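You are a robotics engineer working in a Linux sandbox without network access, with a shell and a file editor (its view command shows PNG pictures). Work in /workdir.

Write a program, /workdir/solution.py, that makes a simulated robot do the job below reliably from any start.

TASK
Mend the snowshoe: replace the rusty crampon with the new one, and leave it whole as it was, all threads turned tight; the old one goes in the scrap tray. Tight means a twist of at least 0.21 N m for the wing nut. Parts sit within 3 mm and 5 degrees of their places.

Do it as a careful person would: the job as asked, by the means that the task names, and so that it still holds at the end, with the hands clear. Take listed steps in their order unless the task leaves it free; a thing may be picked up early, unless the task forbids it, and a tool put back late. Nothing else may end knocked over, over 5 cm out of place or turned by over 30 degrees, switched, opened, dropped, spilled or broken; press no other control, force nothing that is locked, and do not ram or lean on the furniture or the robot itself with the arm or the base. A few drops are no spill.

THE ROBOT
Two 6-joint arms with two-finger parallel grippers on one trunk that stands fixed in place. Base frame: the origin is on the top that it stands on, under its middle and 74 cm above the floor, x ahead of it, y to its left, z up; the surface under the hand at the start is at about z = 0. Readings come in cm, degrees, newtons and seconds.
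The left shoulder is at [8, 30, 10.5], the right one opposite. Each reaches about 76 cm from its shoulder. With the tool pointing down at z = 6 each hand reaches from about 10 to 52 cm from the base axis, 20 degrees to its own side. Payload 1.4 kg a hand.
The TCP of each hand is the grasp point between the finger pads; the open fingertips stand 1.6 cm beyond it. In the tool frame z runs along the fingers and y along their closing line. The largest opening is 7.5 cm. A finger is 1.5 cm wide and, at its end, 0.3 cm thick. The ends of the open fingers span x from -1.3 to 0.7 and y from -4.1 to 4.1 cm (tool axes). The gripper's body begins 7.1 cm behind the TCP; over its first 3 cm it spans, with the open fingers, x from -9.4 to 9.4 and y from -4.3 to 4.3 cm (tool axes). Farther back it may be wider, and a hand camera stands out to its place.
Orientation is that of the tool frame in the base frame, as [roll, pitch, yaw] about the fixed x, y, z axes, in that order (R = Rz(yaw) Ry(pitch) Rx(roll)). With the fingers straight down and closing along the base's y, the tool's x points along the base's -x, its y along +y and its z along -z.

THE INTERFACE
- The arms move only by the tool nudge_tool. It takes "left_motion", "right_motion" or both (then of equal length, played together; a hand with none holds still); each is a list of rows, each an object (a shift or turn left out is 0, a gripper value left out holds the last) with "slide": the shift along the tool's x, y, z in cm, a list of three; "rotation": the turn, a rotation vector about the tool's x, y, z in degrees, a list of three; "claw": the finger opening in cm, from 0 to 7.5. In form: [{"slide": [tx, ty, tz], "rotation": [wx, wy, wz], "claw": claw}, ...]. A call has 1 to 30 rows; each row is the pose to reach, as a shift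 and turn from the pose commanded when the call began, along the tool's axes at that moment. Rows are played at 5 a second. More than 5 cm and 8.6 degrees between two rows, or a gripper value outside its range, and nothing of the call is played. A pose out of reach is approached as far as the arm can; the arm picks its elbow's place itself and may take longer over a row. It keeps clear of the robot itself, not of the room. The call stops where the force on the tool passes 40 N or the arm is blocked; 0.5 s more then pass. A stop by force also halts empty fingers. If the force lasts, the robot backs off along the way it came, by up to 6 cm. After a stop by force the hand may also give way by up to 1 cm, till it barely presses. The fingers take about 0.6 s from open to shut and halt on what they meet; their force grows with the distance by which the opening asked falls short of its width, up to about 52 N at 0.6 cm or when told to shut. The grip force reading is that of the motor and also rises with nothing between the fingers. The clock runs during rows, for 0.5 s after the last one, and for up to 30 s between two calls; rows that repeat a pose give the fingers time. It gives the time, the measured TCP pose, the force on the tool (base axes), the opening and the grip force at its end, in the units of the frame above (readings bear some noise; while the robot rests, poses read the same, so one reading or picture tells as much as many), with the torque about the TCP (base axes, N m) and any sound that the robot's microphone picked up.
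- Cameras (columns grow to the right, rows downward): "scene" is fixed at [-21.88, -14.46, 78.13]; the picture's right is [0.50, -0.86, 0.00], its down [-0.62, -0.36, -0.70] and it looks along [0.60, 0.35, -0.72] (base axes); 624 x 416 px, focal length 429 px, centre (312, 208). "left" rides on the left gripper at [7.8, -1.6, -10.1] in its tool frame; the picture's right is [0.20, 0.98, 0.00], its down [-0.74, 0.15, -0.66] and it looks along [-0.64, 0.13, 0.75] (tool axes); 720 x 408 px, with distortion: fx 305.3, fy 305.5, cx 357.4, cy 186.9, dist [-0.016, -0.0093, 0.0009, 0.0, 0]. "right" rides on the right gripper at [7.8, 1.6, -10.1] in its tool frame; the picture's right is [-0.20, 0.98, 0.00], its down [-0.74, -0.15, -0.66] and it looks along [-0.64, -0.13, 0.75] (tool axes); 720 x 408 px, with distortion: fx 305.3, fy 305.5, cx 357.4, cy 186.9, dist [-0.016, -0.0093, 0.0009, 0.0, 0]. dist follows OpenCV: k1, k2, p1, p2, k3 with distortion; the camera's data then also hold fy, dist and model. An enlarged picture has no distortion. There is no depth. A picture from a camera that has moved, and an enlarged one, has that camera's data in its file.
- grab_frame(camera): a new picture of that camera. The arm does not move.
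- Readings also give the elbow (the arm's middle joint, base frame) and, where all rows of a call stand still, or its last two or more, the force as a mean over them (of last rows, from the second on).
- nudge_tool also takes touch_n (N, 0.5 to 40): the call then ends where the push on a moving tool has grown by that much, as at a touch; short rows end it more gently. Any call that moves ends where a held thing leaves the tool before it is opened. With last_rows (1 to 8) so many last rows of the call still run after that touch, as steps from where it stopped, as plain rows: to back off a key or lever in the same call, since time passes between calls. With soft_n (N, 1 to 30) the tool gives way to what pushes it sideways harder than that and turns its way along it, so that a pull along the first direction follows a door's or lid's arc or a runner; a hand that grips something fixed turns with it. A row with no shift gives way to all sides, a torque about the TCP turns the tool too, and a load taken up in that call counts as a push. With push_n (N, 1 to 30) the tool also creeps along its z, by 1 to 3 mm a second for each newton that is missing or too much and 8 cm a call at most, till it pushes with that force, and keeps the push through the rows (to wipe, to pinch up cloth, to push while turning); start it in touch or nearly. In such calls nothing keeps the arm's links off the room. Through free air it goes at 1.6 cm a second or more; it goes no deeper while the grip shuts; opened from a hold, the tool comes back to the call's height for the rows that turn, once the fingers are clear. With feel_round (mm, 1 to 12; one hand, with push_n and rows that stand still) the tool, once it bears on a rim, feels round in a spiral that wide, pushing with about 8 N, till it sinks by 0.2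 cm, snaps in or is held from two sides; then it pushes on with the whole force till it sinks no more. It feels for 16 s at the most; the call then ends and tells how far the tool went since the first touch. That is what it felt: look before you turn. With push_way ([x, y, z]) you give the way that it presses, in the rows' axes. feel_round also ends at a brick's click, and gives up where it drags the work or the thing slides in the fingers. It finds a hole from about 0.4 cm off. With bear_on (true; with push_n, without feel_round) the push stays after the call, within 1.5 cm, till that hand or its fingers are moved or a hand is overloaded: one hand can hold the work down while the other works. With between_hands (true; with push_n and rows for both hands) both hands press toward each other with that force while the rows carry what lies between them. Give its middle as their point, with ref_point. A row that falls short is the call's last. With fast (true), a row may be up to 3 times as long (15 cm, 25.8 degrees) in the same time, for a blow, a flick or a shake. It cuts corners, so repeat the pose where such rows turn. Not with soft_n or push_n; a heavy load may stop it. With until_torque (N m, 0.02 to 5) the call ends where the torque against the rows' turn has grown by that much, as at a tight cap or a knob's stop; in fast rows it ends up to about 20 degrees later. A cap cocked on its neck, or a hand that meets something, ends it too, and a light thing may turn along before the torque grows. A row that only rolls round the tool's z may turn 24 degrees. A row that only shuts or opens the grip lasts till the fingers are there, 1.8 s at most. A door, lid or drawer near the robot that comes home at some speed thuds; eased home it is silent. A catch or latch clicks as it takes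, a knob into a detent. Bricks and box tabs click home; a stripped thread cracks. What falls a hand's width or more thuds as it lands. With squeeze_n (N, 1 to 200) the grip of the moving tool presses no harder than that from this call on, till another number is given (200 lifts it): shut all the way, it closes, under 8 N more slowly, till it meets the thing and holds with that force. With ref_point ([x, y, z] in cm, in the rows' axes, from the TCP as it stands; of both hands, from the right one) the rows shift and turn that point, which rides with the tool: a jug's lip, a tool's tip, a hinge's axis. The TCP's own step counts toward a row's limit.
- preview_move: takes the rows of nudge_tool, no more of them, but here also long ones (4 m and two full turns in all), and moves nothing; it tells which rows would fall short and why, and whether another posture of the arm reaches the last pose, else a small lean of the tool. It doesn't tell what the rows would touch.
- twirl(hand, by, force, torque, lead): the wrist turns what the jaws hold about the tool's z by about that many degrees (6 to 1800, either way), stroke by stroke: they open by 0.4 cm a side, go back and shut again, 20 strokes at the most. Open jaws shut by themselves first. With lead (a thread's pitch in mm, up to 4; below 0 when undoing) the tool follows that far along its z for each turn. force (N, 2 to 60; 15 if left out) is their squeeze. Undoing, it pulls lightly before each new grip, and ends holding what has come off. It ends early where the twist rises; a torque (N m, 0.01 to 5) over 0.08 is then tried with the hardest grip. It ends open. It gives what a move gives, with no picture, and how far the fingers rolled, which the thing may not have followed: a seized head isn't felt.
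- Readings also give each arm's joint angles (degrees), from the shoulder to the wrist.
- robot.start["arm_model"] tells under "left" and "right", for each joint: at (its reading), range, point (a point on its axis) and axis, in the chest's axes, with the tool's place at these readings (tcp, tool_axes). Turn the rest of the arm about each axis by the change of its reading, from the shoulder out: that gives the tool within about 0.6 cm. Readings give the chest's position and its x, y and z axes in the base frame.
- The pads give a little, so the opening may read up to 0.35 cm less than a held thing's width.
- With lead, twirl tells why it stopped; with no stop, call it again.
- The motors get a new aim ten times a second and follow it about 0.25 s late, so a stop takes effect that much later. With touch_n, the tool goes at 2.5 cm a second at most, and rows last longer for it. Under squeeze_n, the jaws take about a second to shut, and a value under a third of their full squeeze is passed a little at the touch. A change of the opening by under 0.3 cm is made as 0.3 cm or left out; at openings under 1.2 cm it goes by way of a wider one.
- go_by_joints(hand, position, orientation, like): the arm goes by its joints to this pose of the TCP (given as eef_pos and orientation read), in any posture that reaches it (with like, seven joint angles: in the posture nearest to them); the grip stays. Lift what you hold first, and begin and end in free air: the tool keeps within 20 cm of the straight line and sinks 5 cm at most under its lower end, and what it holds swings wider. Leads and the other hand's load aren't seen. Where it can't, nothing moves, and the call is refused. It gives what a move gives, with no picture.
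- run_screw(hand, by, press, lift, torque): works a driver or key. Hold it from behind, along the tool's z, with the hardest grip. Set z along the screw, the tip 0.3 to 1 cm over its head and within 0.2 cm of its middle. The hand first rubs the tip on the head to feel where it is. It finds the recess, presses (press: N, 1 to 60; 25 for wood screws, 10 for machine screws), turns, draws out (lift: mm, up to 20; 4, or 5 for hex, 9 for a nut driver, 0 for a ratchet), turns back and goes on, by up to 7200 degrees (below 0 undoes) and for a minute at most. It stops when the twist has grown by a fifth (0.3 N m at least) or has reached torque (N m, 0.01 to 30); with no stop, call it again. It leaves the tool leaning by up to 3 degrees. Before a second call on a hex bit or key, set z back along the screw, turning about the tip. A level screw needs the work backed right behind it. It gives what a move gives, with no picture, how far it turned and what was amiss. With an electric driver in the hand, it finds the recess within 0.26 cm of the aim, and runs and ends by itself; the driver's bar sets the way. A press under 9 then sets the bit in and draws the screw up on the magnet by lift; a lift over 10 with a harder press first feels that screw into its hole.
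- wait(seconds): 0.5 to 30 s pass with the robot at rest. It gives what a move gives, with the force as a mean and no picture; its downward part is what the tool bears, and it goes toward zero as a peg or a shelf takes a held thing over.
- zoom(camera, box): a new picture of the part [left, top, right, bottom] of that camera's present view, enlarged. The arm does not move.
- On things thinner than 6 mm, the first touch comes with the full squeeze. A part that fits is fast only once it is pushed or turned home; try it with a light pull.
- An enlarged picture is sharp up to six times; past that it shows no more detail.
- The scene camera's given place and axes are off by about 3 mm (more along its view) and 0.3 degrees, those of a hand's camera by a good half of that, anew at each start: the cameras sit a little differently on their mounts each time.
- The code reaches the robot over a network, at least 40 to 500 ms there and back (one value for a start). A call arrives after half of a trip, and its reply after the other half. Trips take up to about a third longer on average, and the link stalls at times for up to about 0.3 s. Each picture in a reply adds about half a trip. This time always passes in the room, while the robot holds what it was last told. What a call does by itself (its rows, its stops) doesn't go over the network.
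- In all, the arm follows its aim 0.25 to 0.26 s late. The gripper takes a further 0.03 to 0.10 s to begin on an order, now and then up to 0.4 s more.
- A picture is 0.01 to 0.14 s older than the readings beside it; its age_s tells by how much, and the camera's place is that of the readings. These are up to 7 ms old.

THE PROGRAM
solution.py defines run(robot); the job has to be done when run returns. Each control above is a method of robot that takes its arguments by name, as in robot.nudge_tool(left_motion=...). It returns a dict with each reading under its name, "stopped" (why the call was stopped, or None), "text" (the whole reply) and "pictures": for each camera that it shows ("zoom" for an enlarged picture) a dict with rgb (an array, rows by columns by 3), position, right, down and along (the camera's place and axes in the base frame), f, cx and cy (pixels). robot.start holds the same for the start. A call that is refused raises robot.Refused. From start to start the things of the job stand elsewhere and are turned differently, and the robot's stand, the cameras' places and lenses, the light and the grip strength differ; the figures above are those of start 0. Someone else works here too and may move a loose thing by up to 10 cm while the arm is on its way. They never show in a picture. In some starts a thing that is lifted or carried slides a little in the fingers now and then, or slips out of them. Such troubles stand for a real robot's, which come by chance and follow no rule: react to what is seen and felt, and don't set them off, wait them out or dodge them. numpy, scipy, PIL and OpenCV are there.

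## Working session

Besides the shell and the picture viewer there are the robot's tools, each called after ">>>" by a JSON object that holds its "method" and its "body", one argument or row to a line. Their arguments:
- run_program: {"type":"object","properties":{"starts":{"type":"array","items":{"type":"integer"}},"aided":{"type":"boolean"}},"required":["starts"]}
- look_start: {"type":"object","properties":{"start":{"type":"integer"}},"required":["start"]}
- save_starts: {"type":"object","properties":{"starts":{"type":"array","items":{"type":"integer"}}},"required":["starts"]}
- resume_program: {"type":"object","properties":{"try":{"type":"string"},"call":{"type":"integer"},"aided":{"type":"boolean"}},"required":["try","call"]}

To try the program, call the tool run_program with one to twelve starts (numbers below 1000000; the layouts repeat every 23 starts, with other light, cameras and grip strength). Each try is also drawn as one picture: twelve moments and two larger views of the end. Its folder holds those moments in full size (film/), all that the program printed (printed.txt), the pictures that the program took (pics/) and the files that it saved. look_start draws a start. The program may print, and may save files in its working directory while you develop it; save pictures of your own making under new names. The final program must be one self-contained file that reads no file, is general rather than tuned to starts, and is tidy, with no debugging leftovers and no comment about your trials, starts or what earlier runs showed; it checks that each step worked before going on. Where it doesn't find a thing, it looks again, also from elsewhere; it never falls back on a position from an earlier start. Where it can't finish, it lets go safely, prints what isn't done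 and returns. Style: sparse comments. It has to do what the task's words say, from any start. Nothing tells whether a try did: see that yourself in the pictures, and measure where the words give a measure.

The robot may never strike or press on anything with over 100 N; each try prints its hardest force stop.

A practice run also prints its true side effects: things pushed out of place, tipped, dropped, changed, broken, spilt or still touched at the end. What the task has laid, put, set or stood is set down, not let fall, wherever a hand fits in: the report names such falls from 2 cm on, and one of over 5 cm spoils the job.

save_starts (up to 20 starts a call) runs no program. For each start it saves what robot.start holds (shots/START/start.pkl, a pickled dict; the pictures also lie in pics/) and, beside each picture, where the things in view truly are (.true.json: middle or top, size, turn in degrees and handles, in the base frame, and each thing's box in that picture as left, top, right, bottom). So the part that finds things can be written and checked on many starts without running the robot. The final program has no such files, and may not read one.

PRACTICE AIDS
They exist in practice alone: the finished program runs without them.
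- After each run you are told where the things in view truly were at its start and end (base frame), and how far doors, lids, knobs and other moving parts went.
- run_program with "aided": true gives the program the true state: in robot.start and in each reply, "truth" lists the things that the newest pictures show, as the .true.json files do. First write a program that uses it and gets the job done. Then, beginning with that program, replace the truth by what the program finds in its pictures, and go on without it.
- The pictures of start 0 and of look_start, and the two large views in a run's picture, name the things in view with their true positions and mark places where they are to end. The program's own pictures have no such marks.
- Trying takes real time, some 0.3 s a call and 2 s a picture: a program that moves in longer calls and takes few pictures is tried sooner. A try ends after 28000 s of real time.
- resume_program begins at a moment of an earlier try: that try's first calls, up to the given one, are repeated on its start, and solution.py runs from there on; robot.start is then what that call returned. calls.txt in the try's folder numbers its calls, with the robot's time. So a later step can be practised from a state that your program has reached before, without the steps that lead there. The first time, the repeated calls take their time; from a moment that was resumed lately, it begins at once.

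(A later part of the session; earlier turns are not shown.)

```bash
cd /workdir && cat src/g_job.py
```

```text
# ---------------------------------------------------------------- the job

NUT_SEAT = CRAMPON_THICK + BAR_THICK
NUT_PITCH = 0.1
NUT_FREE = 1.36
TIGHT = 0.3
KNOB_TOP = 2.55
CARRY_Z = 4.0
CLEAR_Z = 6.0
SWING = 110
LOOKOUT = pose((20, 0, 21), turn((0, -25, 0))) @ hand_pose((0, 0, 0), 0)
LOOKOUTS = (75, 30, -15, -60)
FALL_HEIGHTS = (0, 2.5, 7.3, 9)

Grip = namedtuple('Grip', 'width opening z headings slide')
CRAMPON_GRIP = Grip(5.4, 6.5, 0.12 + FINGERTIP, (0, 180), 1.25)
BAR_GRIP = Grip(1.58, 3.4, 1.0 + FINGERTIP, (90, 270, 0, 180), 0)
NUT_GRIP = Grip(3.0, 3.9, 1.32 + FINGERTIP, (90, 270), 0)


class Lost(Unfinished):
    """A part is not where it was thought to be."""

    def __init__(self, part, how='is not where it was'):
        super().__init__(f'the {part.name} {how}')
        self.part = part


class Part:
    """A loose thing. place is its pose in the room, or in the tool's frame while an arm holds it.

    It is askew from when it fell or was knocked until it is next set down.
    """

    def __init__(self, name, pattern, size, grip=None):
        self.name, self.pattern, self.body, self.size, self.grip = name, pattern, pattern.body, np.array(size), grip
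        self.place, self.arm, self.askew = None, None, False

    def holds(self, freedom=0):
        """The poses of a hand that grips the part, in the part's frame; with more freedom, shifted and leaning too."""
        shifts = span(freedom * self.grip.slide, 1.25)
        return [hand_pose((shift, 0, self.grip.z), heading) @ nudge((0, 0, 0, 0, pitch, 0))
                for shift, pitch, heading in grid(shifts, span(freedom * 12, 12), self.grip.headings)]

    def face(self):
        """The height of its upper face."""
        return 9 - cast(np.array([0.3, 0.3, 9]), np.array([[0, 0, -1.0]]), [(self.body, pose())])[0][0]

    def underside(self, place):
        return apply(place, grid((-0.5, 0.5), (-0.5, 0.5), [0]) * self.size)

    def balls(self, place):
        radius = min(self.size[1:]) / 2 + 0.2
        points = grid(*[np.linspace(radius - half, half - radius, int(half / radius) + 1) if half > radius else [0]
                        for half in self.size[:2] / 2], [radius - 0.2])
        return np.c_[apply(place, points), np.full(len(points), radius)]


def above(place, height):
    return place @ pose((0, 0, height))


class Job:
    def __init__(self, robot):
        self.camera = Camera(robot, 'scene')
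        self.arms = self.left, self.right = Arm(robot, 'left'), Arm(robot, 'right')
        self.snowshoe = Part('snowshoe', SHOE_PATTERN, (44, 14.7, 0))
        self.old = Part('rusty crampon', OLD_PATTERN, (10.8, 5.4, 2.1), CRAMPON_GRIP)
        self.new = Part('new crampon', NEW_PATTERN, (10.8, 5.4, 2.1), CRAMPON_GRIP)
        self.bar = Part('clamp bar', BAR_PATTERN, (9.2, 2.1, 2.25), BAR_GRIP)
        self.nuts = [Part('wing nut', NUT_PATTERN, (3.0, 1.73, 2.48), NUT_GRIP) for _ in STUDS]
        self.tray = Part('scrap tray', TRAY_PATTERN, (16, 12, 3.2))
        self.leaflet = Part('leaflet', LEAFLET_PATTERN, (42, 19.3, 26.5))
        self.parts = [self.old, self.new, self.bar, *self.nuts, self.tray, self.leaflet]
        self.seated, self.missing, self.creep = [], [], None

    @property
    def shoe(self):
        return self.snowshoe.place

    def on_shoe(self, x, y, z, yaw=0.0):
        return self.shoe @ flat(x, y, z, yaw)

    def height(self, frame):
        return frame[2, 3] - PLATE_Z

    def other(self, arm):
        return self.right if arm is self.left else self.left

    def held(self, arm):
        return next((part for part in self.parts if part.arm is arm), None)

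    def standing(self, without=()):
        return [(part.body, part.place) for part in self.parts
                if part.place is not None and not part.arm and part not in without]

    def shoe_parts(self, frame):
        return [] if frame is None else [(SHOE, frame)] + [(STUD, frame @ pose((x, 0, 0))) for x in STUDS]

    def surroundings(self, *without):
        cradle = [] if self.shoe is None else [(CRADLE, self.shoe)]
        return self.shoe_parts(self.shoe) + cradle + self.standing(without)

    def fixtures(self):
        return [(MAST, pose())] + [(BASE, flat(*arm.points[0, :2], 0)) for arm in self.arms]

    def walls(self):
        return [thing for thing in self.standing() if thing[0] is LEAFLET]

    def over_shoe(self, points, margin=0.0):
        return np.all(np.abs(apply(inv(self.shoe), points)[..., :2] + (5.5, 0)) < np.add((22, 7.4), margin), axis=-1)

    def on_top(self, part):
        return part.place is not None and not part.arm and self.height(part.place) > -3

    # -------- seeing

    def scenery(self, arm, tool, without=(), shoe=True):
        """What may hide a thing from a hand's camera."""
        things = fingers(arm.gap, tool) + self.standing(without) + self.shoe_parts(self.shoe if shoe else None)
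        return things + [(part.body, tool @ part.place) for part in self.parts
                         if part.arm is arm and part not in without]

    def look(self, eye, box=None):
        """A picture by an arm's camera or, with no arm, by the fixed one, which knows what the arms hide in it."""
        view = eye.look(box) if eye else self.camera.view(box)
        view.arms = [(MAST, pose())] + [(part.body, part.arm.tool @ part.place) for part in self.parts if part.arm]
        for arm in self.arms:
            view.arms += fingers(arm.gap, arm.tool) if arm is eye else arm.shape()
        return view

    def may_lie(self, part, place):
        """Tells whether a place is clear of the robot and the leaflet, and on the snowshoe if it is off the table."""
        if part is self.snowshoe:
            return True
        middle, on_top = np.array([[*place[:2, 3], place[2, 3] + 1, 1]]), self.height(place) > -3
        return (clearance(middle, self.fixtures() + self.walls()) > 0
                and self.over_shoe(place[:3, 3], 2 if on_top else -2) == on_top)

    def spot(self, eye, part, z, things):
        """Tells whether a camera finds a part by its colour and confirms it by its edges, and notes its place."""
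        view = self.look(eye)
        for guess, score in spots([view], part.pattern, z, things, count=6):
            if score > 0.4 and self.may_lie(part, guess):
                close = self.look(eye, box_around(view, apply(guess, part.pattern.outside), 2.5 if eye else 1.3))
                slack = [2, 2, 2, 3, 3, 6] if eye else [1, 1, 0.3, 0.4, 0.4, 6]
                seen = fit_lying(close, part.body, guess, things + close.arms, 2.0, slack)
                if seen.share > 0.62:
                    middle = seen.frame[:3, 3] if eye else close.on_level(close.project(seen.frame[:3, 3]), z)
                    part.place, part.askew = flat(*middle[:2], z, yaw_of(seen.frame)), False
                    return True
        return False

    def lookouts(self):
        """Arms and poses from which their cameras overlook the table."""
        for arm, way in zip(self.arms, (-1, 1)):
            for bearing in LOOKOUTS:
                lookout = flat(*arm.points[0, :2], 0, way * bearing) @ LOOKOUT
                if self.room(arm, lookout) > 2:
                    yield arm, lookout

    def viewpoint(self, arm, part, heading, rise):
        """The pose near a heading, with room for the hand, from which its camera sees most of a part; or None."""
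        rim = apply(part.place, border(*part.size[:2] / 2, part.size[2], 1))
        options = grid(span(80, 20), (0, 5, 10, 16), span(18, 6), (rise, rise + 4, rise + 9))
        costs = np.abs(options[:, 0]) / 350 + 0.012 * np.linalg.norm(options[:, 1:], axis=1)
        worth, chosen = -np.inf, None
        for cost, (swing, back, side, up) in zip(np.sort(costs), options[np.argsort(costs)]):
            if worth > 0.8 - cost:
                break
            hand = arm.leaned(flat(*part.place[:3, 3], heading + swing) @ hand_pose((-back, side, up), 0))
            eye = hand @ arm.mount
            local = apply(inv(eye), rim)
            depth = cast(eye[:3, 3], unit(rim - eye[:3, 3]), self.scenery(arm, hand, [part]))[0]
            inside = np.all(np.abs(local[:, :2]) < local[:, 2:] * (0.95, 0.52), axis=1)
            seen = np.mean(inside & (depth > np.linalg.norm(local, axis=1)))
            if seen - cost > worth and self.room(arm, hand, self.load(arm)) > 2:
                worth, chosen = seen - cost, hand
        return chosen

    def find(self, part, z=0.0):
        """Tells whether a thing is found lying level, by the fixed camera or from one lookout after another."""
        things = [] if part is self.snowshoe else self.surroundings(part)
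        if self.spot(None, part, z, things) or self.spot(self.left, part, z, things):
            return True
        for arm, lookout in self.lookouts():
            self.go_alone(arm, lookout)
            if self.spot(None, part, z, things) or self.spot(arm, part, z, things):
                return True
        return False

    def find_leaflet(self, views):
        """Notes where the leaflet stands, if there is one that faces the robot across the snowshoe."""
        facing, things = yaw_of(self.shoe) % 180 - 180, self.shoe_parts(self.shoe)
        pattern = LEAFLET_PATTERN._replace(yaws=facing + LEAFLET_PATTERN.yaws)
        place, score = spots(views, pattern, 0, things, area_around(self.shoe, 40), 1)[0]
        self.leaflet.place = align(views, LEAFLET, place, things) if score > 0.35 else None

    def sightings(self, part, last):
        """The likeliest places of a part that fell at a pose."""
        views = [self.look(None)]
        views.append(self.look(None, box_around(views[0], apply(levelled(last, 4), border(15, 15, 0, 15)), 1)))
        near = [(arm, arm.leaned(flat(*last[:2, 3], 18, arm.bearing(last) + swing) @ hand_pose((-4, 0, 0), 0)))
                for arm in self.arms for swing in (0, 70, -70)]
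        for arm, hand in [(arm, hand) for arm, hand in near if self.room(arm, hand) > 2][:3]:
            self.go_alone(arm, hand, 7)
            views.append(self.look(arm))
        found, places = [], []
        for z in FALL_HEIGHTS:
            pattern = part.pattern._replace(colour=CHROME) if part is self.new and z > 5 else part.pattern
            found += spots(views, pattern, z, self.surroundings(), area_around(last, 18))
        for place, score in sorted(found, key=lambda hit: -hit[1]):
            if score > 0.35 and self.may_lie(part, place) and all(distance(place, other) > 3 for other in places):
                places.append(place)
        return places[:3]

    def close_views(self, part):
        """Enlarged pictures of a part from up to three sides."""
        for arm in self.arms:
            hands = [self.viewpoint(arm, part, arm.bearing(part.place) + swing, 7) for swing in (-70, 0, 70)]
            views, rim = [], apply(part.place, border(*part.size[:2] / 2 + 1.5, 1, 1))
            for hand in (hand for hand in hands if hand is not None):
                if not arm.registered:
                    self.overlook(arm)
                self.go_alone(arm, hand, 7)
                if self.over_shoe(part.place[:3, 3], 5):
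                    self.register(arm)
                views.append(self.look(arm, box_around(self.look(arm), rim, 1)))
            if views:
                return views
        return []

    def confirm(self, part, place):
        """Tells whether a part is seen near a place, and notes how it lies there."""
        part.place, upright = place, part.pattern.body
        views = self.close_views(part)
        fits = [(fit_views(views, body, levelled(place, place[2, 3]) @ flat(0, 0, 0, yaw) @ nudge((0, 0, 0, *tilt, 0))), body)
                for body in dict.fromkeys([upright, OVERTURNED.get(upright, upright)]) if views
                for yaw in (range(0, 180, 30) if upright is NUT else (0, 180))
                for tilt in ((0, 0), (22, 0), (-22, 0), (0, 18), (0, -18))]
        seen, body = max(fits, key=lambda option: option[0].share, default=(Fit(place, 0, None), None))
        if seen.share < 0.6 or distance(seen.frame, place) > 5:
            part.place = None
            return False
        part.body, part.askew = body, tilt_of(seen.frame) > 5 or seen.frame[2, 3] > 1.2
        part.place = seen.frame if part.askew else levelled(seen.frame, 0)
        return True

    def find_loose(self, part):
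        """Tells whether a part is found on the table, and looks closely at which way up it lies."""
        found = self.find(part)
        place = part.place
        if found and not self.confirm(part, place):
            part.place = place
        return found

    def find_fallen(self, part, last):
        """Tells whether a part that fell or was knocked at a pose is found near it, lying anyhow."""
        if part in self.seated:
            self.seated.remove(part)
        return (not part.askew and self.confirm(part, last)
                or any(self.confirm(part, place) for place in self.sightings(part, last)))

    def register(self, arm, rough=False):
        """Takes a picture and sets the arm's estimate right by the snowshoe in it."""
        view = arm.look(CLOSE_BOX)
        parts = self.shoe_parts(pose()) + [(part.body, inv(self.shoe) @ part.place) for part in self.seated]
        others = self.scenery(arm, view.tool, self.seated, shoe=False)
        fits = [] if rough else [fit(view, parts, self.shoe, [0.3, 0.3, 0.3, 1, 1, 1], others, reaches=(12, 6, 3))]
        if rough or fits[0].share < 0.7:
            pivot = pose(view.on_level(view.size / 2, PLATE_Z), view.frame[:3, :3])
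            about = [(body, inv(pivot) @ self.shoe @ place) for body, place in parts]
            reach, tilts = (4, (0, -4, 4)) if rough else (2.4, [0])
            for tilt in tilts:
                steps = grid(span(reach, reach / 16), span(reach, reach / 16), [0], [tilt], [0], span(1.5 * reach, 3))
                guess = catch(view, about, pivot, steps, 2 * reach, others) @ inv(pivot) @ self.shoe
                fits.append(fit(view, parts, guess, [1, 1, 1, 4, 4, 4], others, reaches=(18, 12, 8, 5, 3)))
        view.registered = best(*fits).share > (0.7 if rough else 0.65)
        if view.registered:
            arm.learn(view, self.shoe, best(*fits))
        return view

    def overlook(self, arm, swings=(0, 35, -35)):
        """Takes a hand over the binding plate and sets its estimate right there."""
        for swing in swings:
            self.go_alone(arm, hand_pose(self.on_shoe(0, 0, 7.5)[:3, 3], arm.bearing(self.shoe) + swing), 5)
            if self.register(arm, not arm.registered).registered:
                arm.registered = True
                return
        raise Lost(self.snowshoe)

    def see_standing(self, part, reach=0.3, angle=12):
        """Refines the pose of a part that stands on the snowshoe."""
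        view = self.register(self.left)
        others = self.scenery(self.left, view.tool, [part])
        steps = grid(span(reach, 0.1), span(reach, 0.1), [0], [0], [0], span(angle, 4))
< truncated lines 299-516 >
...own, 0.25) + [down] * 4, 1.0))
        self.check_hold(arm)
        self.release(part, levelled(arm.tool @ part.place, spot[2, 3]))
        self.lift(arm, KNOB_TOP + FINGERTIP + 0.8 - self.height(arm.tool))
        self.see_standing(part)

    def thread_on(self, part, seat):
        """Lowers a held part over the studs down to its seat, and lets go."""
        arm = part.arm
        ready = levelled(seat, PLATE_Z + STUD_TOP + 0.3)
        self.carry_over(part, seat)
        for _ in range(6):
            if not self.line_up(part, ready, 0.06 if part in self.nuts else 0.1).registered:
                raise Lost(self.snowshoe)
            entered = raised(ready, -0.3 - min(0.7, STUD_TOP - self.height(seat))) @ inv(part.place)
            arm.play(wobbled(line(arm.goal, entered, 0.07) + [entered] * 6, 1.0, fade=False) + [entered])
            self.check_hold(arm)
            view = self.register(arm)
            self.see_in_hand(view, part)
            now = view.tool @ part.place
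            if self.height(now) < STUD_TOP - 0.35 and tilt_of(now) < 4:
                break
            self.lift(arm, 1.2)
        else:
            raise Unfinished(f'the {part.name} does not go over the studs')
        home = raised(seat, -0.12) @ inv(part.place)
        arm.play(wobbled(line(arm.goal, home, 0.12) + [home] * 8, 1.0))
        self.release(part, seat)
        self.lift(arm, max(KNOB_TOP, self.height(seat) + part.size[2]) + FINGERTIP + 0.5 - self.height(arm.tool))

    def check_seat(self, arm, part, seat):
        view = self.register(arm)
        seen = fit(view, [(part.body, pose())], seat, [0.3, 0.3, 0.3, 3, 3, 3], self.scenery(arm, view.tool, [part]))
        miss = difference(seen.frame, seat)
        if seen.share < 0.6 or norm(miss[:3]) > 0.22 or norm(miss[3:]) > 3:
            raise Lost(part, 'does not lie in its seat')
        part.place, part.askew = levelled(seen.frame, seat[2, 3]), False
        self.seated.append(part)

    # -------- on the table

    def takers(self, part, place, options, least=1.5):
        """Those options of arm and hold that have room at a place, roomy and plain ones first."""
        rated = []
        for arm, hold in options:
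            room = self.finger_room(arm, place @ hold, part)
            if (room > least and self.room(arm, place @ hold) > 0.4
                    and self.finger_room(arm, arm.leaned(above(place, 5) @ hold, 9), part) > max(least, 0.4)):
                awkward = abs(hold[0, 3]) / 5 + 3 * hold[2, 3] - tilt_of(place @ hold) / 20 + (arm is self.right)
                rated.append((awkward - min(room, 2.2) - 3 * min(room, 0.5), arm, hold))
        return [option[1:] for option in sorted(rated, key=lambda option: option[0])]

    def pick_up(self, arm, part, hold):
        """Grips a part where it lies and lifts it. Returns False if it proves to lie otherwise than planned for."""
        planned, see = part.place, self.see_askew if part.askew else self.see_on_table
        self.go_alone(arm, above(part.place, 7) @ hold, part.grip.opening)
        see(arm, part, wide=True)
        for height in (3.5, 2.2):
            change = difference(part.place, planned)
            if norm(change[:3]) > 4 or norm(change[3:]) > 20 or self.finger_room(arm, part.place @ hold, part) < -0.2:
                return False
            arm.settle(above(part.place, height) @ hold, within=0.2)
            see(arm, part)
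        on_top = self.on_top(part)
        self.lower_onto(arm, part, above(part.place, -0.15) @ hold)
        self.see_in_hand(arm.look(CLOSE_BOX), part)
        if on_top:
            self.lift_clear(part)
        else:
            self.lift(arm, 3)
        return True

    def set_down(self, part, hand, floor):
        """Lowers a held part with the hand toward a pose until it lies on the floor given, and lets go."""
        arm = part.arm
        low = floor - part.underside(hand @ part.place)[:, 2].min()
        arm.settle(raised(hand, low + 3.5), within=0.3)
        self.check_hold(arm)
        down = raised(hand, floor - (hand @ part.place)[2, 3] - 0.3)
        down = raised(down, max(0, low - 1.5 - down[2, 3] + hand[2, 3]))
        arm.play(wobbled(line(arm.goal, down, 0.3) + [down] * 4, 1.0))
        self.check_hold(arm)
        arm.command = arm.read
        self.release(part, levelled(arm.tool @ part.place, floor))
        self.lift(arm, 5)

    def free_spots(self, part, near):
        """Free places for a part on the table, roomy and near ones first."""
        places = [flat(x, y, 0, yaw) for x, y, yaw in grid(range(8, 35, 2), range(-22, 25, 2), range(0, 360, 20))]
        rooms = self.obstacles(self.left, [part])(np.array([part.balls(raised(place, 2.5)) for place in places]))
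        costs = [distance(place, near) + abs(wrap(yaw_of(place) - yaw_of(near))) / 15 - 4 * min(room, 5)
                 for place, room in zip(places, rooms)]
        return [places[k] for k in np.argsort(costs) if rooms[k] > 2]

    def lay_on_table(self, part, spot):
        arm = part.arm
        self.travel(arm, raised(spot, 4) @ inv(part.place))
        self.see_in_hand(arm.look(CLOSE_BOX), part)
        self.set_down(part, spot @ inv(part.place), 0)

    def relay(self, part, wanted):
        """Lays a part where it can be taken with one of the wanted options of arm and hold."""
        options = [(arm, raised(hold, rise)) for arm in self.arms for hold in part.holds(2) for rise in (0, 0.5)]
        free = self.free_spots(part, part.place)
        slips = [np.zeros(6), *grid((-0.7, 0.7), (-0.7, 0.7), [0], [0], [0], (-5, 5))]
        for arm, hold in self.takers(part, part.place, options, 0.1 if part.askew else 0.4)[:6]:
            for spot in free:
                if (self.takers(part, spot, [(arm, hold)])
                        and all(self.takers(part, spot @ nudge(slip), wanted) for slip in slips)):
                    if self.pick_up(arm, part, hold):
                        self.lay_on_table(part, spot)
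                        self.see_on_table(arm, part, wide=True)
                    self.rest(arm)
                    return
        self.drag(part)

    def drag(self, part):
        """Draws a part that lies too near to something into the open, under the tips of shut fingers."""
        ways = np.array([turn((0, 0, angle))[0] for angle in range(0, 360, 20)] + [(0, 0, 0)])
        rooms = self.obstacles(self.left, [part])(np.array([part.balls(shifted(part.place, 6 * way + (0, 0, 4))) for way in ways]))
        way, face, options = ways[rooms.argmax()], part.face(), []
        for arm in self.arms if rooms[-1] < min(5, rooms.max() - 1) and not self.on_top(part) else []:
            for x, lean, swing in grid(span(4, 2), (0, 15, 30), span(90, 30)):
                tip = hand_pose(apply(part.place, (x, 0, face)), arm.bearing(part.place) + swing)
                hand = shifted(tip, (0, 0, 0, *lean * np.cross((0, 0, 1), way))) @ pose((0, 0, -FINGERTIP))
                path = [shifted(hand, (0, 0, 2) + way), hand, shifted(hand, 6 * way), shifted(hand, 6 * way + (0, 0, 4))]
                room = min(self.room(arm, step, [finger_balls(0)], [part]) for step in path)
                if room > 0.4:
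                    options.append((min(room, 1.5) - lean / 60 - abs(x) / 8, arm, path))
        if not options:
            raise Lost(part, 'is out of reach')
        _, arm, (over, touch, end, clear) = max(options, key=lambda option: option[0])
        self.go_alone(arm, shifted(over, (0, 0, 2) + way), 0)
        arm.settle(over, within=0.2)
        arm.go(touch, step=0.4)
        arm.play([touch] * 5 + line(touch, end, 0.4), push_n=4, push_way=(-touch[2, :3]).tolist())
        arm.command = arm.read
        arm.go(clear, step=1)
        part.place, part.askew = shifted(part.place, 6 * way), True
        raise Lost(part, 'had to be drawn into the open')

    def fetch(self, part, wanted):
        """Takes a part from the table, or from where it fell, with one of the wanted options of arm and hold."""
        for _ in range(6):
            takers = self.takers(part, part.place, wanted, 0.3 if part.askew else 1.5)
            if not takers:
                self.relay(part, wanted)
                continue
            arm, hold = takers[0]
            if not arm.registered:
                self.overlook(arm)
            if self.pick_up(arm, part, hold):
                return
            self.rest(arm)
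        raise Unfinished(f'the {part.name} cannot be taken')

    def over_tray(self, part):
        """The hand's pose that lays a held part in the tray with the least lean and enough room."""
        arm, options = part.arm, []
        for x, side, yaw, rise in grid(span(1.5, 1.5), (0, 180), span(24, 12), (0, 1, 2)):
            hand = arm.leaned(self.tray.place @ flat(x, 0, TRAY_FLOOR + rise, side + yaw) @ inv(part.place))
            if np.abs(part.underside(inv(self.tray.place) @ hand @ part.place)[:, 0]).max() < 7:
                drop = rise + np.ptp(part.underside(hand @ part.place)[:, 2]) / 2
                room = min(self.room(arm, hand), self.finger_room(arm, hand, part, self.tray),
                           self.room(arm, arm.leaned(raised(hand, 6))))
                options.append((2 * drop + 2 * max(2 - room, 0) + abs(yaw) / 30 + abs(x) / 5, rise, hand))
        cost, rise, hand = min(options, key=lambda option: option[0])
        if cost > 16:
            raise Lost(self.tray, 'is out of reach')
        return hand, TRAY_FLOOR + rise

    def see_tray(self, arm, heading):
        hand = self.viewpoint(arm, self.tray, heading, 11)
        if hand is None:
            raise Lost(self.tray, 'is out of reach')
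        self.travel(arm, hand)
        self.see_on_table(arm, self.tray, wide=True)

    def scrap(self, part):
        """Lays a held part in the tray, and makes sure that the tray is still around it."""
        arm = part.arm
        self.see_tray(arm, heading_of(self.over_tray(part)[0]))
        self.see_in_hand(arm.look(CLOSE_BOX), part)
        hand, floor = self.over_tray(part)
        self.travel(arm, raised(hand, 6))
        self.set_down(part, hand, floor)
        part.place = levelled(part.place, TRAY_FLOOR)
        self.see_tray(arm, heading_of(hand))

    # -------- wing nuts

    def stroke_start(self, nut, way):
        """The hand's pose on the wings from which it can turn the farthest, and how far that is."""
        ahead = self.left.bearing(nut.place)
        start = (way * (yaw_of(nut.place) + 90 - ahead) + SWING) % 180 - SWING
        return hand_pose(nut.place[:3, 3] + (0, 0, nut.grip.z), ahead + way * start), SWING - 10 - start

    def over_nut(self, nut, x, way):
        """Swings the open fingers round to a nut's wings and measures the nut."""
        arm = self.left
        for attempt in range(4):
            hand, _ = self.stroke_start(nut, way)
            hover = raised(hand, max(KNOB_TOP + FINGERTIP + 0.6 - self.height(hand), 0))
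            if distance(arm.tool, hover) > 2.5:
                self.travel(arm, raised(hover, CLEAR_Z - self.height(hover)), 5.0)
            start = raised(arm.goal, max(hover[2, 3] - arm.goal[2, 3], 0))
            angle = wrap(heading_of(hover) - arm.bearing(hover)) - wrap(heading_of(start) - arm.bearing(hover))
            swing = [shifted(hover, (0, 0, 0, 0, 0, -a)) for a in np.linspace(angle, 0, int(abs(angle) / 20) + 2)]
            arm.play([start] + swing, [nut.grip.opening] + [5.0] * len(swing), fast=True)
            before = arm.tool
            seen = self.see_on_stud(self.register(arm), nut, x, attempt > 0)
            if self.creep is not None:
                self.creep = np.clip(self.creep + 0.6 * difference(arm.tool, before)[:2], -0.4, 0.4)
            if seen.share > 0.68:
                nut.place = self.on_shoe(x, 0, self.height(seen.frame), yaw_of(inv(self.shoe) @ seen.frame))
                if abs(difference(self.stroke_start(nut, way)[0], arm.tool)[5]) < 25:
                    return
        raise Lost(nut, 'is not seen on its stud')

    def grip_nut(self, nut, x, way):
        """Takes a nut by its wings. Returns how far the hand can turn it."""
        arm = self.left
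        self.over_nut(nut, x, way)
        hand, angle = self.stroke_start(nut, way)
        if norm(difference(arm.tool, hand)[:2]) > 0.25:
            arm.settle(pose((*hand[:2, 3], arm.goal[2, 3]), hand[:3, :3]), within=0.15)
        arm.play([pose((*hand[:2, 3], arm.goal[2, 3]), hand[:3, :3]), raised(hand, 0.1)], nut.grip.opening)
        self.shut(arm, nut)
        return angle

    def twist(self, x, angle, step, press=0.0, **options):
        """Turns the hand about a stud, leaning against the creep that earlier strokes gave the snowshoe."""
        arm, axis = self.left, self.on_shoe(x, 0, 0)
        start = inv(axis) @ arm.tool
        self.creep = np.zeros(2) if self.creep is None else self.creep
        return arm.play([shifted(axis @ flat(0, 0, a / 360 * NUT_PITCH - press, a) @ start, self.creep * abs(a) / 180)
                         for a in np.linspace(0, angle, int(np.ceil(abs(angle) / step)) + 1)[1:]], **options)

    def leave_nut(self, nut, x, height):
        self.release(nut, self.on_shoe(x, 0, height, yaw_of(inv(self.shoe) @ self.left.tool @ nut.place)))

    def unscrew(self, nut, x):
        """Turns a nut off its stud and lifts it clear."""
        arm, self.creep = self.left, None
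        for _ in range(30):
            angle = self.grip_nut(nut, x, 1)
            height = self.height(arm.tool @ nut.place) + angle / 360 * NUT_PITCH
            self.twist(x, angle, 15, fast=True)
            if height > NUT_FREE - 0.07 and arm.gap > nut.grip.width - 0.5:
                low = arm.tool
                arm.play(wobbled(line(arm.goal, raised(low, 0.9), 0.15), 1.0))
                seen = self.see_in_hand(self.register(arm), nut)
                if seen and self.height(arm.tool @ nut.place) > NUT_FREE + 0.25:
                    self.lift_clear(nut)
                    return
                arm.go(raised(low, -0.2), step=0.4)
            self.leave_nut(nut, x, min(height, NUT_FREE))
        raise Unfinished('a wing nut does not come off')

    def tighten(self, nut, x):
        """Turns a nut down its stud until it twice in a row resists with the full twist."""
        arm, stops, self.creep = self.left, 0, None
        for _ in range(30):
            angle = self.grip_nut(nut, x, -1)
            height, before = self.height(arm.tool @ nut.place), arm.joints[5]
            stopped = self.twist(x, -angle, 7.5, 0.25 * (height > NUT_FREE - 0.15), until_torque=TIGHT)
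            turned = abs(arm.joints[5] - before)
            height = max(height - turned / 360 * NUT_PITCH, NUT_SEAT)
            self.leave_nut(nut, x, height)
            stops = stops + 1 if stopped and height < NUT_SEAT + 0.3 else 0
            if stops >= 2 and turned < 20:
                self.lift(arm, CLEAR_Z - self.height(arm.tool))
                return
        raise Unfinished('a wing nut does not turn tight')
```

```bash
cd /workdir && cat src/h_steps.py src/z_run.py
```

```text
# ---------------------------------------------------------------- the steps

NUT_SPOTS = ((-9.3, -2.9), (-9.3, 2.9))
BAR_SPOT = (-19.5, 0)
TRIES = 7


class Mender(Job):
    """The steps of the job. Each can be begun anew from wherever a mishap left its part."""

    def steps(self):
        return [('find the things', self.survey),
                ('take off the rear wing nut', lambda: self.remove_nut(0)),
                ('take off the front wing nut', lambda: self.remove_nut(1)),
                ('take off the clamp bar', self.remove_bar),
                ('scrap the rusty crampon', self.remove_crampon),
                ('fit the new crampon', lambda: self.mount(self.new, 0)),
                ('fit the clamp bar', lambda: self.mount(self.bar, CRAMPON_THICK)),
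                ('tighten the front wing nut', lambda: self.mount_nut(1)),
                ('tighten the rear wing nut', lambda: self.mount_nut(0))]

    def survey(self):
        self.rest(self.right)
        self.rest(self.left)
        views = [self.look(None)]
        self.require(self.snowshoe, self.find(self.snowshoe, PLATE_Z))
        self.old.place, self.bar.place = self.shoe, self.on_shoe(0, 0, CRAMPON_THICK)
        for nut, x in zip(self.nuts, STUDS):
            nut.place = self.on_shoe(x, 0, NUT_SEAT)
        self.seated = [self.old, self.bar]
        for swing in (0, 70, -70):
            self.overlook(self.left, swing + np.array([0, 20, -20]))
            views.append(self.look(self.left))
        views.append(self.look(None))
        self.right.error[9:13] = self.left.error[9:13]
        self.find_leaflet(views)
        for part in (self.new, self.tray):
            self.require(part, self.find(part))

    @staticmethod
    def require(part, found):
        if not found:
            raise Unfinished(f'the {part.name} is not found')

    def facing(self, nut, place):
        """A place for a held nut, turned so that the hand is at ease there."""
        return flat(*place[:3, 3], nut.arm.bearing(place) - 75 - heading_of(inv(nut.place)))

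    def on_stud(self, nut, x):
        return not nut.arm and norm(apply(inv(self.shoe), nut.place[:3, 3])[:2] - (x, 0)) < 0.3

    def take(self, part, goal=None):
        """Gets a part into a hand, with a hold that suits the place on the snowshoe where it is to go, if any."""
        if part.arm:
            return
        if part.askew or not self.on_top(part):
            arms = self.arms if part is self.new else [self.left]
            self.fetch(part, [(self.left, hold) for hold in part.holds(2)] if goal is None
                       else self.shoe_holds(arms, part.holds(1), goal))
            return
        self.rest(self.right)
        if part in self.nuts:
            ease = self.left.bearing(part.place) - 20
            hold = min(part.holds(), key=lambda option: abs(wrap(heading_of(part.place @ option) - ease)))
        else:
            _, hold = self.shoe_holds([self.left], part.holds(), part.place, part.place if goal is None else goal)[0]
        self.take_from_shoe(part, hold)

    def remove_nut(self, index):
        nut, spot = self.nuts[index], self.on_shoe(*NUT_SPOTS[index], DECK_Z)
        if self.on_stud(nut, STUDS[index]):
            self.unscrew(nut, STUDS[index])
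        self.take(nut, spot)
        self.park(nut, self.facing(nut, spot))

    def remove_bar(self):
        spot = self.on_shoe(*BAR_SPOT, DECK_Z)
        self.take(self.bar, spot)
        self.park(self.bar, spot)

    def in_tray(self, part):
        return not part.arm and np.all(np.abs(apply(inv(self.tray.place), part.place[:3, 3])) < (4, 3.5, 1))

    def remove_crampon(self):
        if not self.in_tray(self.old):
            self.take(self.old)
            self.scrap(self.old)
        if not self.in_tray(self.old):
            self.old.askew = True
            raise Lost(self.old, 'is not in the tray')
        self.rest(self.left)

    def mount(self, part, height):
        if part.body is not part.pattern.body:
            raise Unfinished(f'the {part.name} lies upside down')
        seat = self.on_shoe(0, 0, height)
        arm, miss = self.left, difference(part.place, seat)
        if part.arm or norm(miss[:3]) > 0.3 or norm(miss[3:]) > 3:
            self.take(part, seat)
            arm = part.arm
            self.thread_on(part, seat)
        else:
            self.overlook(arm)
        self.check_seat(arm, part, seat)
        if arm is self.right:
            self.rest(arm)

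    def mount_nut(self, index):
        nut, x = self.nuts[index], STUDS[index]
        if not self.on_stud(nut, x):
            seat = self.on_shoe(x, 0, NUT_FREE)
            self.take(nut, seat)
            self.thread_on(nut, self.facing(nut, seat))
        self.tighten(nut, x)

    def back_off(self, arm):
        self.lift(arm, min(5, CLEAR_Z - self.height(arm.tool)))

    def locate_snowshoe(self):
        riders = [(rider, inv(self.shoe) @ rider.place) for rider in self.parts if self.on_top(rider)]
        self.left.registered = self.right.registered = False
        self.require(self.snowshoe, self.find(self.snowshoe, PLATE_Z))
        for rider, place in riders:
            rider.place = self.shoe @ place
        self.overlook(self.left)

    def locate(self, part):
        last, fallen = part.place, part.askew or self.on_top(part)
        if part is not self.snowshoe:
            part.place = None
        try:
            for arm in self.arms:
                self.rest(arm)
            if part is self.snowshoe:
                self.locate_snowshoe()
            elif not part.grip:
                self.require(part, self.find(part))
            elif fallen:
                self.require(part, self.find_fallen(part, last) or self.find_loose(part))
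            else:
                self.require(part, self.find_loose(part) or self.find_fallen(part, last))
        finally:
            part.place = last if part.place is None else part.place

    def attempt(self, step):
        """Runs a step. After a mishap it backs off, finds what is missing and begins the step anew."""
        for number in range(1, TRIES + 1):
            try:
                if number > 1:
                    for arm in self.arms:
                        self.back_off(arm)
                while self.missing:
                    self.locate(self.missing[0])
                    self.missing.pop(0)
                return step()
            except Unfinished as trouble:
                if isinstance(trouble, Lost) and trouble.part not in self.missing:
                    self.missing.append(trouble.part)
                if number == TRIES:
                    raise
                print(f'Trying again: {trouble}.')

    def clear_hand(self, arm):
        """Lays down what an arm still holds and takes the arm out of the way."""
        self.back_off(arm)
        part = self.held(arm)
        if part:
            hold = inv(part.place)
            for spot in self.free_spots(part, arm.tool @ part.place):
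                if self.takers(part, spot, [(arm, hold)]):
                    self.lay_on_table(part, spot)
                    break
        self.rest(arm)


def run(robot):
    job = Mender(robot)
    steps = job.steps()
    try:
        while steps:
            job.attempt(steps[0][1])
            steps.pop(0)
        print('The snowshoe is mended.')
    except (Unfinished, robot.Refused) as trouble:
        print(f'Stopped: {trouble}. Not done: {", ".join(name for name, _ in steps)}.')
    for arm in job.arms:
        try:
            job.clear_hand(arm)
        except (Unfinished, robot.Refused) as trouble:
            print(f'The {arm.side} hand is not clear: {trouble}.')
```

```bash
cd /workdir && sed -n 295,520p src/g_job.py
```

```text
        """Refines the pose of a part that stands on the snowshoe."""
        view = self.register(self.left)
        others = self.scenery(self.left, view.tool, [part])
        steps = grid(span(reach, 0.1), span(reach, 0.1), [0], [0], [0], span(angle, 4))
        guess = catch(view, [(part.body, pose())], part.place, steps, 2.5, others)
        seen = fit(view, [(part.body, pose())], guess, [0.3, 0.3, 0.03, 0.3, 0.3, 8], others, reaches=(6, 4, 3))
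        if seen.share < 0.6:
            raise Lost(part)
        part.place = seen.frame if tilt_of(part.place) > 3 else levelled(seen.frame, part.place[2, 3])

    def see_on_table(self, arm, part, wide=False):
        """Refines the pose of a part on the table, and the arm's estimate by that it lies level."""
        view, z = self.look(arm, WIDE_BOX if wide else CLOSE_BOX), part.place[2, 3]
        others = self.surroundings(part)
        slack = np.r_[1, 1, 0.25 + arm.doubt()[2], [0.4 + arm.doubt()[3:5].max()] * 2, 8]
        seen = fit_lying(view, part.body, part.place, others + view.arms, 3.0 if wide else 1.2, slack, 0.25)
        if wide and seen.share < 0.8:
            guess = spots([view], part.pattern, z, others, area_around(part.place), 1)[0][0]
            guess = flat(*guess[:3, 3], yaw_of(part.place) + wrap(yaw_of(guess) - yaw_of(part.place), 180))
            seen = best(seen, fit_lying(view, part.body, guess, others + view.arms, 1.2, slack))
        if seen.share < (0.7 if wide else 0.6):
            raise Lost(part)
        from_tool, free = inv(view.tool) @ seen.frame, np.diag([30.0, 30, 0, 0, 0, 30]) ** 2
        arm.learn(view, levelled(seen.frame, z), seen._replace(spread=seen.spread + free))
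        part.place = levelled(arm.tool @ from_tool, z)

    def see_askew(self, arm, part, wide=False):
        """Refines the whole pose of a part that may lie anyhow."""
        if self.over_shoe(part.place[:3, 3], 5):
            self.register(arm)
        view = self.look(arm, WIDE_BOX if wide else CLOSE_BOX)
        seen = fit_lying(view, part.body, part.place, view.arms, 1.0, [0.3, 0.3, 0.2, 2, 2, 3], 0.25, ANY)
        if seen.share < 0.55:
            raise Lost(part)
        part.place = seen.frame

    def see_on_stud(self, view, nut, x, wide=False):
        """Measures how high a nut sits on its stud and how it is turned."""
        others, alone, fits = self.scenery(self.left, view.tool, [nut]), [(NUT, pose())], []
        steps = grid([0], [0], span(0.6 if wide else 0.15, 0.05), [0], [0], span(24, 3))
        for yaw in range(0, 180 if wide else 1, 45):
            guess = self.on_shoe(x, 0, self.height(nut.place), yaw_of(inv(self.shoe) @ nut.place) + yaw)
            guess = catch(view, alone, guess, steps, 2, others)
            fits.append(fit(view, alone, guess, [0.03, 0.03, 0.3, 0.5, 0.5, 10], others, reaches=(6, 4, 3)))
        return best(*fits)

    def see_in_hand(self, view, part):
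        """Refines how a part sits in the fingers. Tells whether it was seen there."""
        others, about = self.scenery(part.arm, view.tool, [part]), [(part.body, part.place)]
        seen = fit(view, about, view.tool, [0.1, 0.05, 0.06, 0.7, 2, 1], others, reaches=(6, 4, 3))
        if seen.share < 0.7:
            steps = grid(span(0.6, 0.1), [0], span(0.6, 0.1), [0], span(15, 3), [0])
            guess = catch(view, about, view.tool, steps, 2.5, others)
            wider = fit(view, about, guess, [0.3, 0.05, 0.3, 1, 5, 2], others, reaches=(8, 5, 3, 3))
            seen = best(seen, wider)
        if seen.share > 0.5:
            part.place = inv(view.tool) @ seen.frame @ part.place
        return seen.share > 0.5

    # -------- moving

    def obstacles(self, arm, without=()):
        """A function that tells the room around sets of balls."""
        things, other = self.surroundings(*without) + self.fixtures(), self.other(arm)
        others = other.balls(other.joints, *self.load(other))

        def room(balls):
            apart = np.linalg.norm(balls[..., None, :3] - others[:, :3], axis=-1) - balls[..., None, 3] - others[:, 3]
            over_table = (balls[..., 2] - balls[..., 3]).min(-1) + 2.5
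            return np.min([clearance(balls, things), apart.min((-2, -1)), over_table], axis=0)
        return room

    def load(self, arm, claw=None):
        """Balls for the fingers and for what they hold."""
        part = self.held(arm)
        return [finger_balls(max(arm.gap, claw or 0))] + ([part.balls(part.place)] if part else [])

    def room(self, arm, hand, extra=(), touched=()):
        """The room around an arm and some more balls with the hand at a pose, far below 0 if that is out of reach."""
        joints = arm.posture(hand)
        return -99 if joints is None else self.obstacles(arm, touched)(arm.balls(joints, *extra))

    def finger_room(self, arm, hand, part, *touched):
        """The room around an arm that is about to grip a part, or to let go of it."""
        return self.room(arm, hand, [finger_balls(part.grip.opening) - (0, 0, 0.5, 0)], [part, *touched])

    def travel(self, arm, target, claw=None):
        """Goes through free air to a pose, leaning as much as the reach needs. A load is kept low and off the snowshoe."""
        def risk(balls):
            if len(extra) < 2:
                return 0
            carried = balls[:, -len(extra[1]):]
            cramped = np.clip(2.5 - clearance(carried * (1, 1, 0, 0), self.walls()) / 4, 0, 1.5)
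            bad = self.over_shoe(carried[..., :3], 1).mean(1) + cramped
            return np.sum(0.02 * carried[..., 2].mean(1) + 0.4 * np.maximum(bad - min(bad[0], bad[-1]), 0))

        goal, extra = arm.posture(arm.leaned(target)), self.load(arm, claw)
        if goal is None:
            raise Unfinished(f'a place is out of reach of the {arm.side} arm')
        route = arm.route(goal, self.obstacles(arm), extra, risk)
        if route.room < -0.5:
            raise Unfinished(f'the {arm.side} arm has no clear way')
        lead = difference(arm.command, arm.chain(arm.joints)[0])
        commands = [shifted(arm.chain(joints)[0], lead * share)
                    for joints, share in zip(route.path, np.linspace(1, 0, len(route.path)))]
        stopped = arm.send(commands[1:] or commands, claw, fast=True)
        self.check_hold(arm)
        if stopped:
            raise Unfinished(f'the {arm.side} arm was stopped on its way: {stopped}')

    def go_alone(self, arm, target, claw=None):
        self.rest(self.other(arm))
        self.travel(arm, target, None if self.held(arm) else claw)

    def rest(self, arm):
        outward = 1 if arm is self.left else -1
        place = apply(flat(*arm.points[0, :2], 0, 45 * outward), (24, 0, 15))
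        if norm(arm.tool[:3, 3] - place) > 4:
            self.travel(arm, hand_pose(place, -15 * outward))

    def lift(self, arm, rise, claw=None, wobble=0.0):
        if rise > 0:
            poses = [arm.leaned(step) for step in line(arm.goal, raised(arm.goal, rise), 0.25 if wobble else 1)]
            arm.play(wobbled(poses, wobble), claw)
            self.check_hold(arm)

    def check_hold(self, arm):
        part = self.held(arm)
        if part and arm.gap < part.grip.width - 0.7:
            part.place, part.arm, part.askew = arm.tool @ part.place, None, True
            arm.grip(2)
            raise Lost(part, 'left the fingers')

    def shut(self, arm, part):
        arm.grip(0, squeeze_n=60)
        for _ in range(2):
            if arm.reply[arm.side + '_gripper_force'] < 15:
                arm.grip(0)
        if abs(arm.gap - part.grip.width + 0.12) > 0.3:
            arm.grip(part.grip.opening)
            raise Lost(part, 'was not between the fingers')
        held = inv(arm.tool) @ part.place
        held[1, 3] = 0
        part.place, part.arm = held, arm
        if part in self.seated:
            self.seated.remove(part)

    def release(self, part, place):
        arm, part.place, part.arm, part.askew = part.arm, place, None, False
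        arm.grip(part.grip.width + 0.9)

    def lower_onto(self, arm, part, hand):
        arm.play(wobbled(line(arm.goal, hand, 0.25) + [hand] * 6, 1.5))
        if arm.tool[2, 3] > hand[2, 3] + 0.15:
            arm.command = arm.read
            arm.play(wobbled([hand] * 10, 1.0))
        self.shut(arm, part)

    # -------- on the snowshoe

    def shoe_holds(self, arms, holds, *places):
        """The options of arm and hold that handle a part at these places on the snowshoe with the least lean."""
        for leans in ((0, 2), (0, 5), (5, 9)):
            options = [(arm, hold) for arm in arms for hold in holds
                       if all(self.room(arm, arm.leaned(raised(place @ hold, rise), lean)) > 1
                              for place in places for rise, lean in zip((0, 2.5), leans))]
            if options:
                return options
        raise Unfinished('a place on the snowshoe is out of reach')

    def take_from_shoe(self, part, hold):
        """Grips a part that lies on the snowshoe and lifts it clear."""
        arm = self.left
        rise = part.size[2] + FINGERTIP + 0.6 - part.grip.z
        hover = max(rise, KNOB_TOP + FINGERTIP + 0.4 - self.height(part.place @ hold))
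        self.travel(arm, raised(part.place @ hold, hover + 0.5), part.grip.opening)
        for height in (hover, rise):
            arm.settle(raised(part.place @ hold, height), within=0.2)
            self.see_standing(part)
        self.lower_onto(arm, part, part.place @ hold)
        self.see_in_hand(self.register(arm), part)
        self.lift_clear(part)

    def lift_clear(self, part):
        """Draws a held part up off the studs, and on until it is seen to be above all on the snowshoe."""
        arm = part.arm
        self.lift(arm, STUD_TOP + 0.7 - self.height(arm.goal @ part.place), wobble=1.0)
        for _ in range(4):
            self.lift(arm, CARRY_Z + 0.5 + PLATE_Z - part.underside(arm.tool @ part.place)[:, 2].min())
            self.see_in_hand(self.register(arm), part)
            if part.underside(arm.tool @ part.place)[:, 2].min() > PLATE_Z + CARRY_Z - 0.6:
                return
        raise Unfinished(f'the {part.name} does not come clear of the snowshoe')

    def line_up(self, part, target, within):
        """Brings a held part to a pose over the snowshoe, by sight. Returns the last view."""
        arm = part.arm
        for _ in range(4):
            arm.settle(target @ inv(part.place), within=max(within, 0.07))
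            self.check_hold(arm)
            view = self.register(arm)
            self.see_in_hand(view, part)
            miss = difference(view.tool @ part.place, target)
            if norm(miss[:2]) + np.radians(abs(miss[5])) * part.size[0] / 3 < within and norm(miss[3:5]) < 1.5:
                break
        return view

    def carry_over(self, part, target):
        arm = part.arm
        if distance(arm.tool, target) > 25 or self.height(arm.tool) < 0:
            self.travel(arm, levelled(target, PLATE_Z + CARRY_Z + 1.5) @ inv(part.place))
            if not self.register(arm).registered:
                raise Lost(self.snowshoe)
        self.travel(arm, levelled(target, PLATE_Z + CARRY_Z) @ inv(part.place))

    def park(self, part, spot):
        """Sets a held part down on the deck."""
        arm = part.arm
        self.carry_over(part, spot)
        self.line_up(part, raised(spot, 1.6), 0.3)
        down = raised(spot, -0.1) @ inv(part.place)
        arm.play(wobbled(line(arm.goal, down, 0.25) + [down] * 4, 1.0))
        self.check_hold(arm)
        self.release(part, levelled(arm.tool @ part.place, spot[2, 3]))
        self.lift(arm, KNOB_TOP + FINGERTIP + 0.8 - self.height(arm.tool))
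        self.see_standing(part)
```

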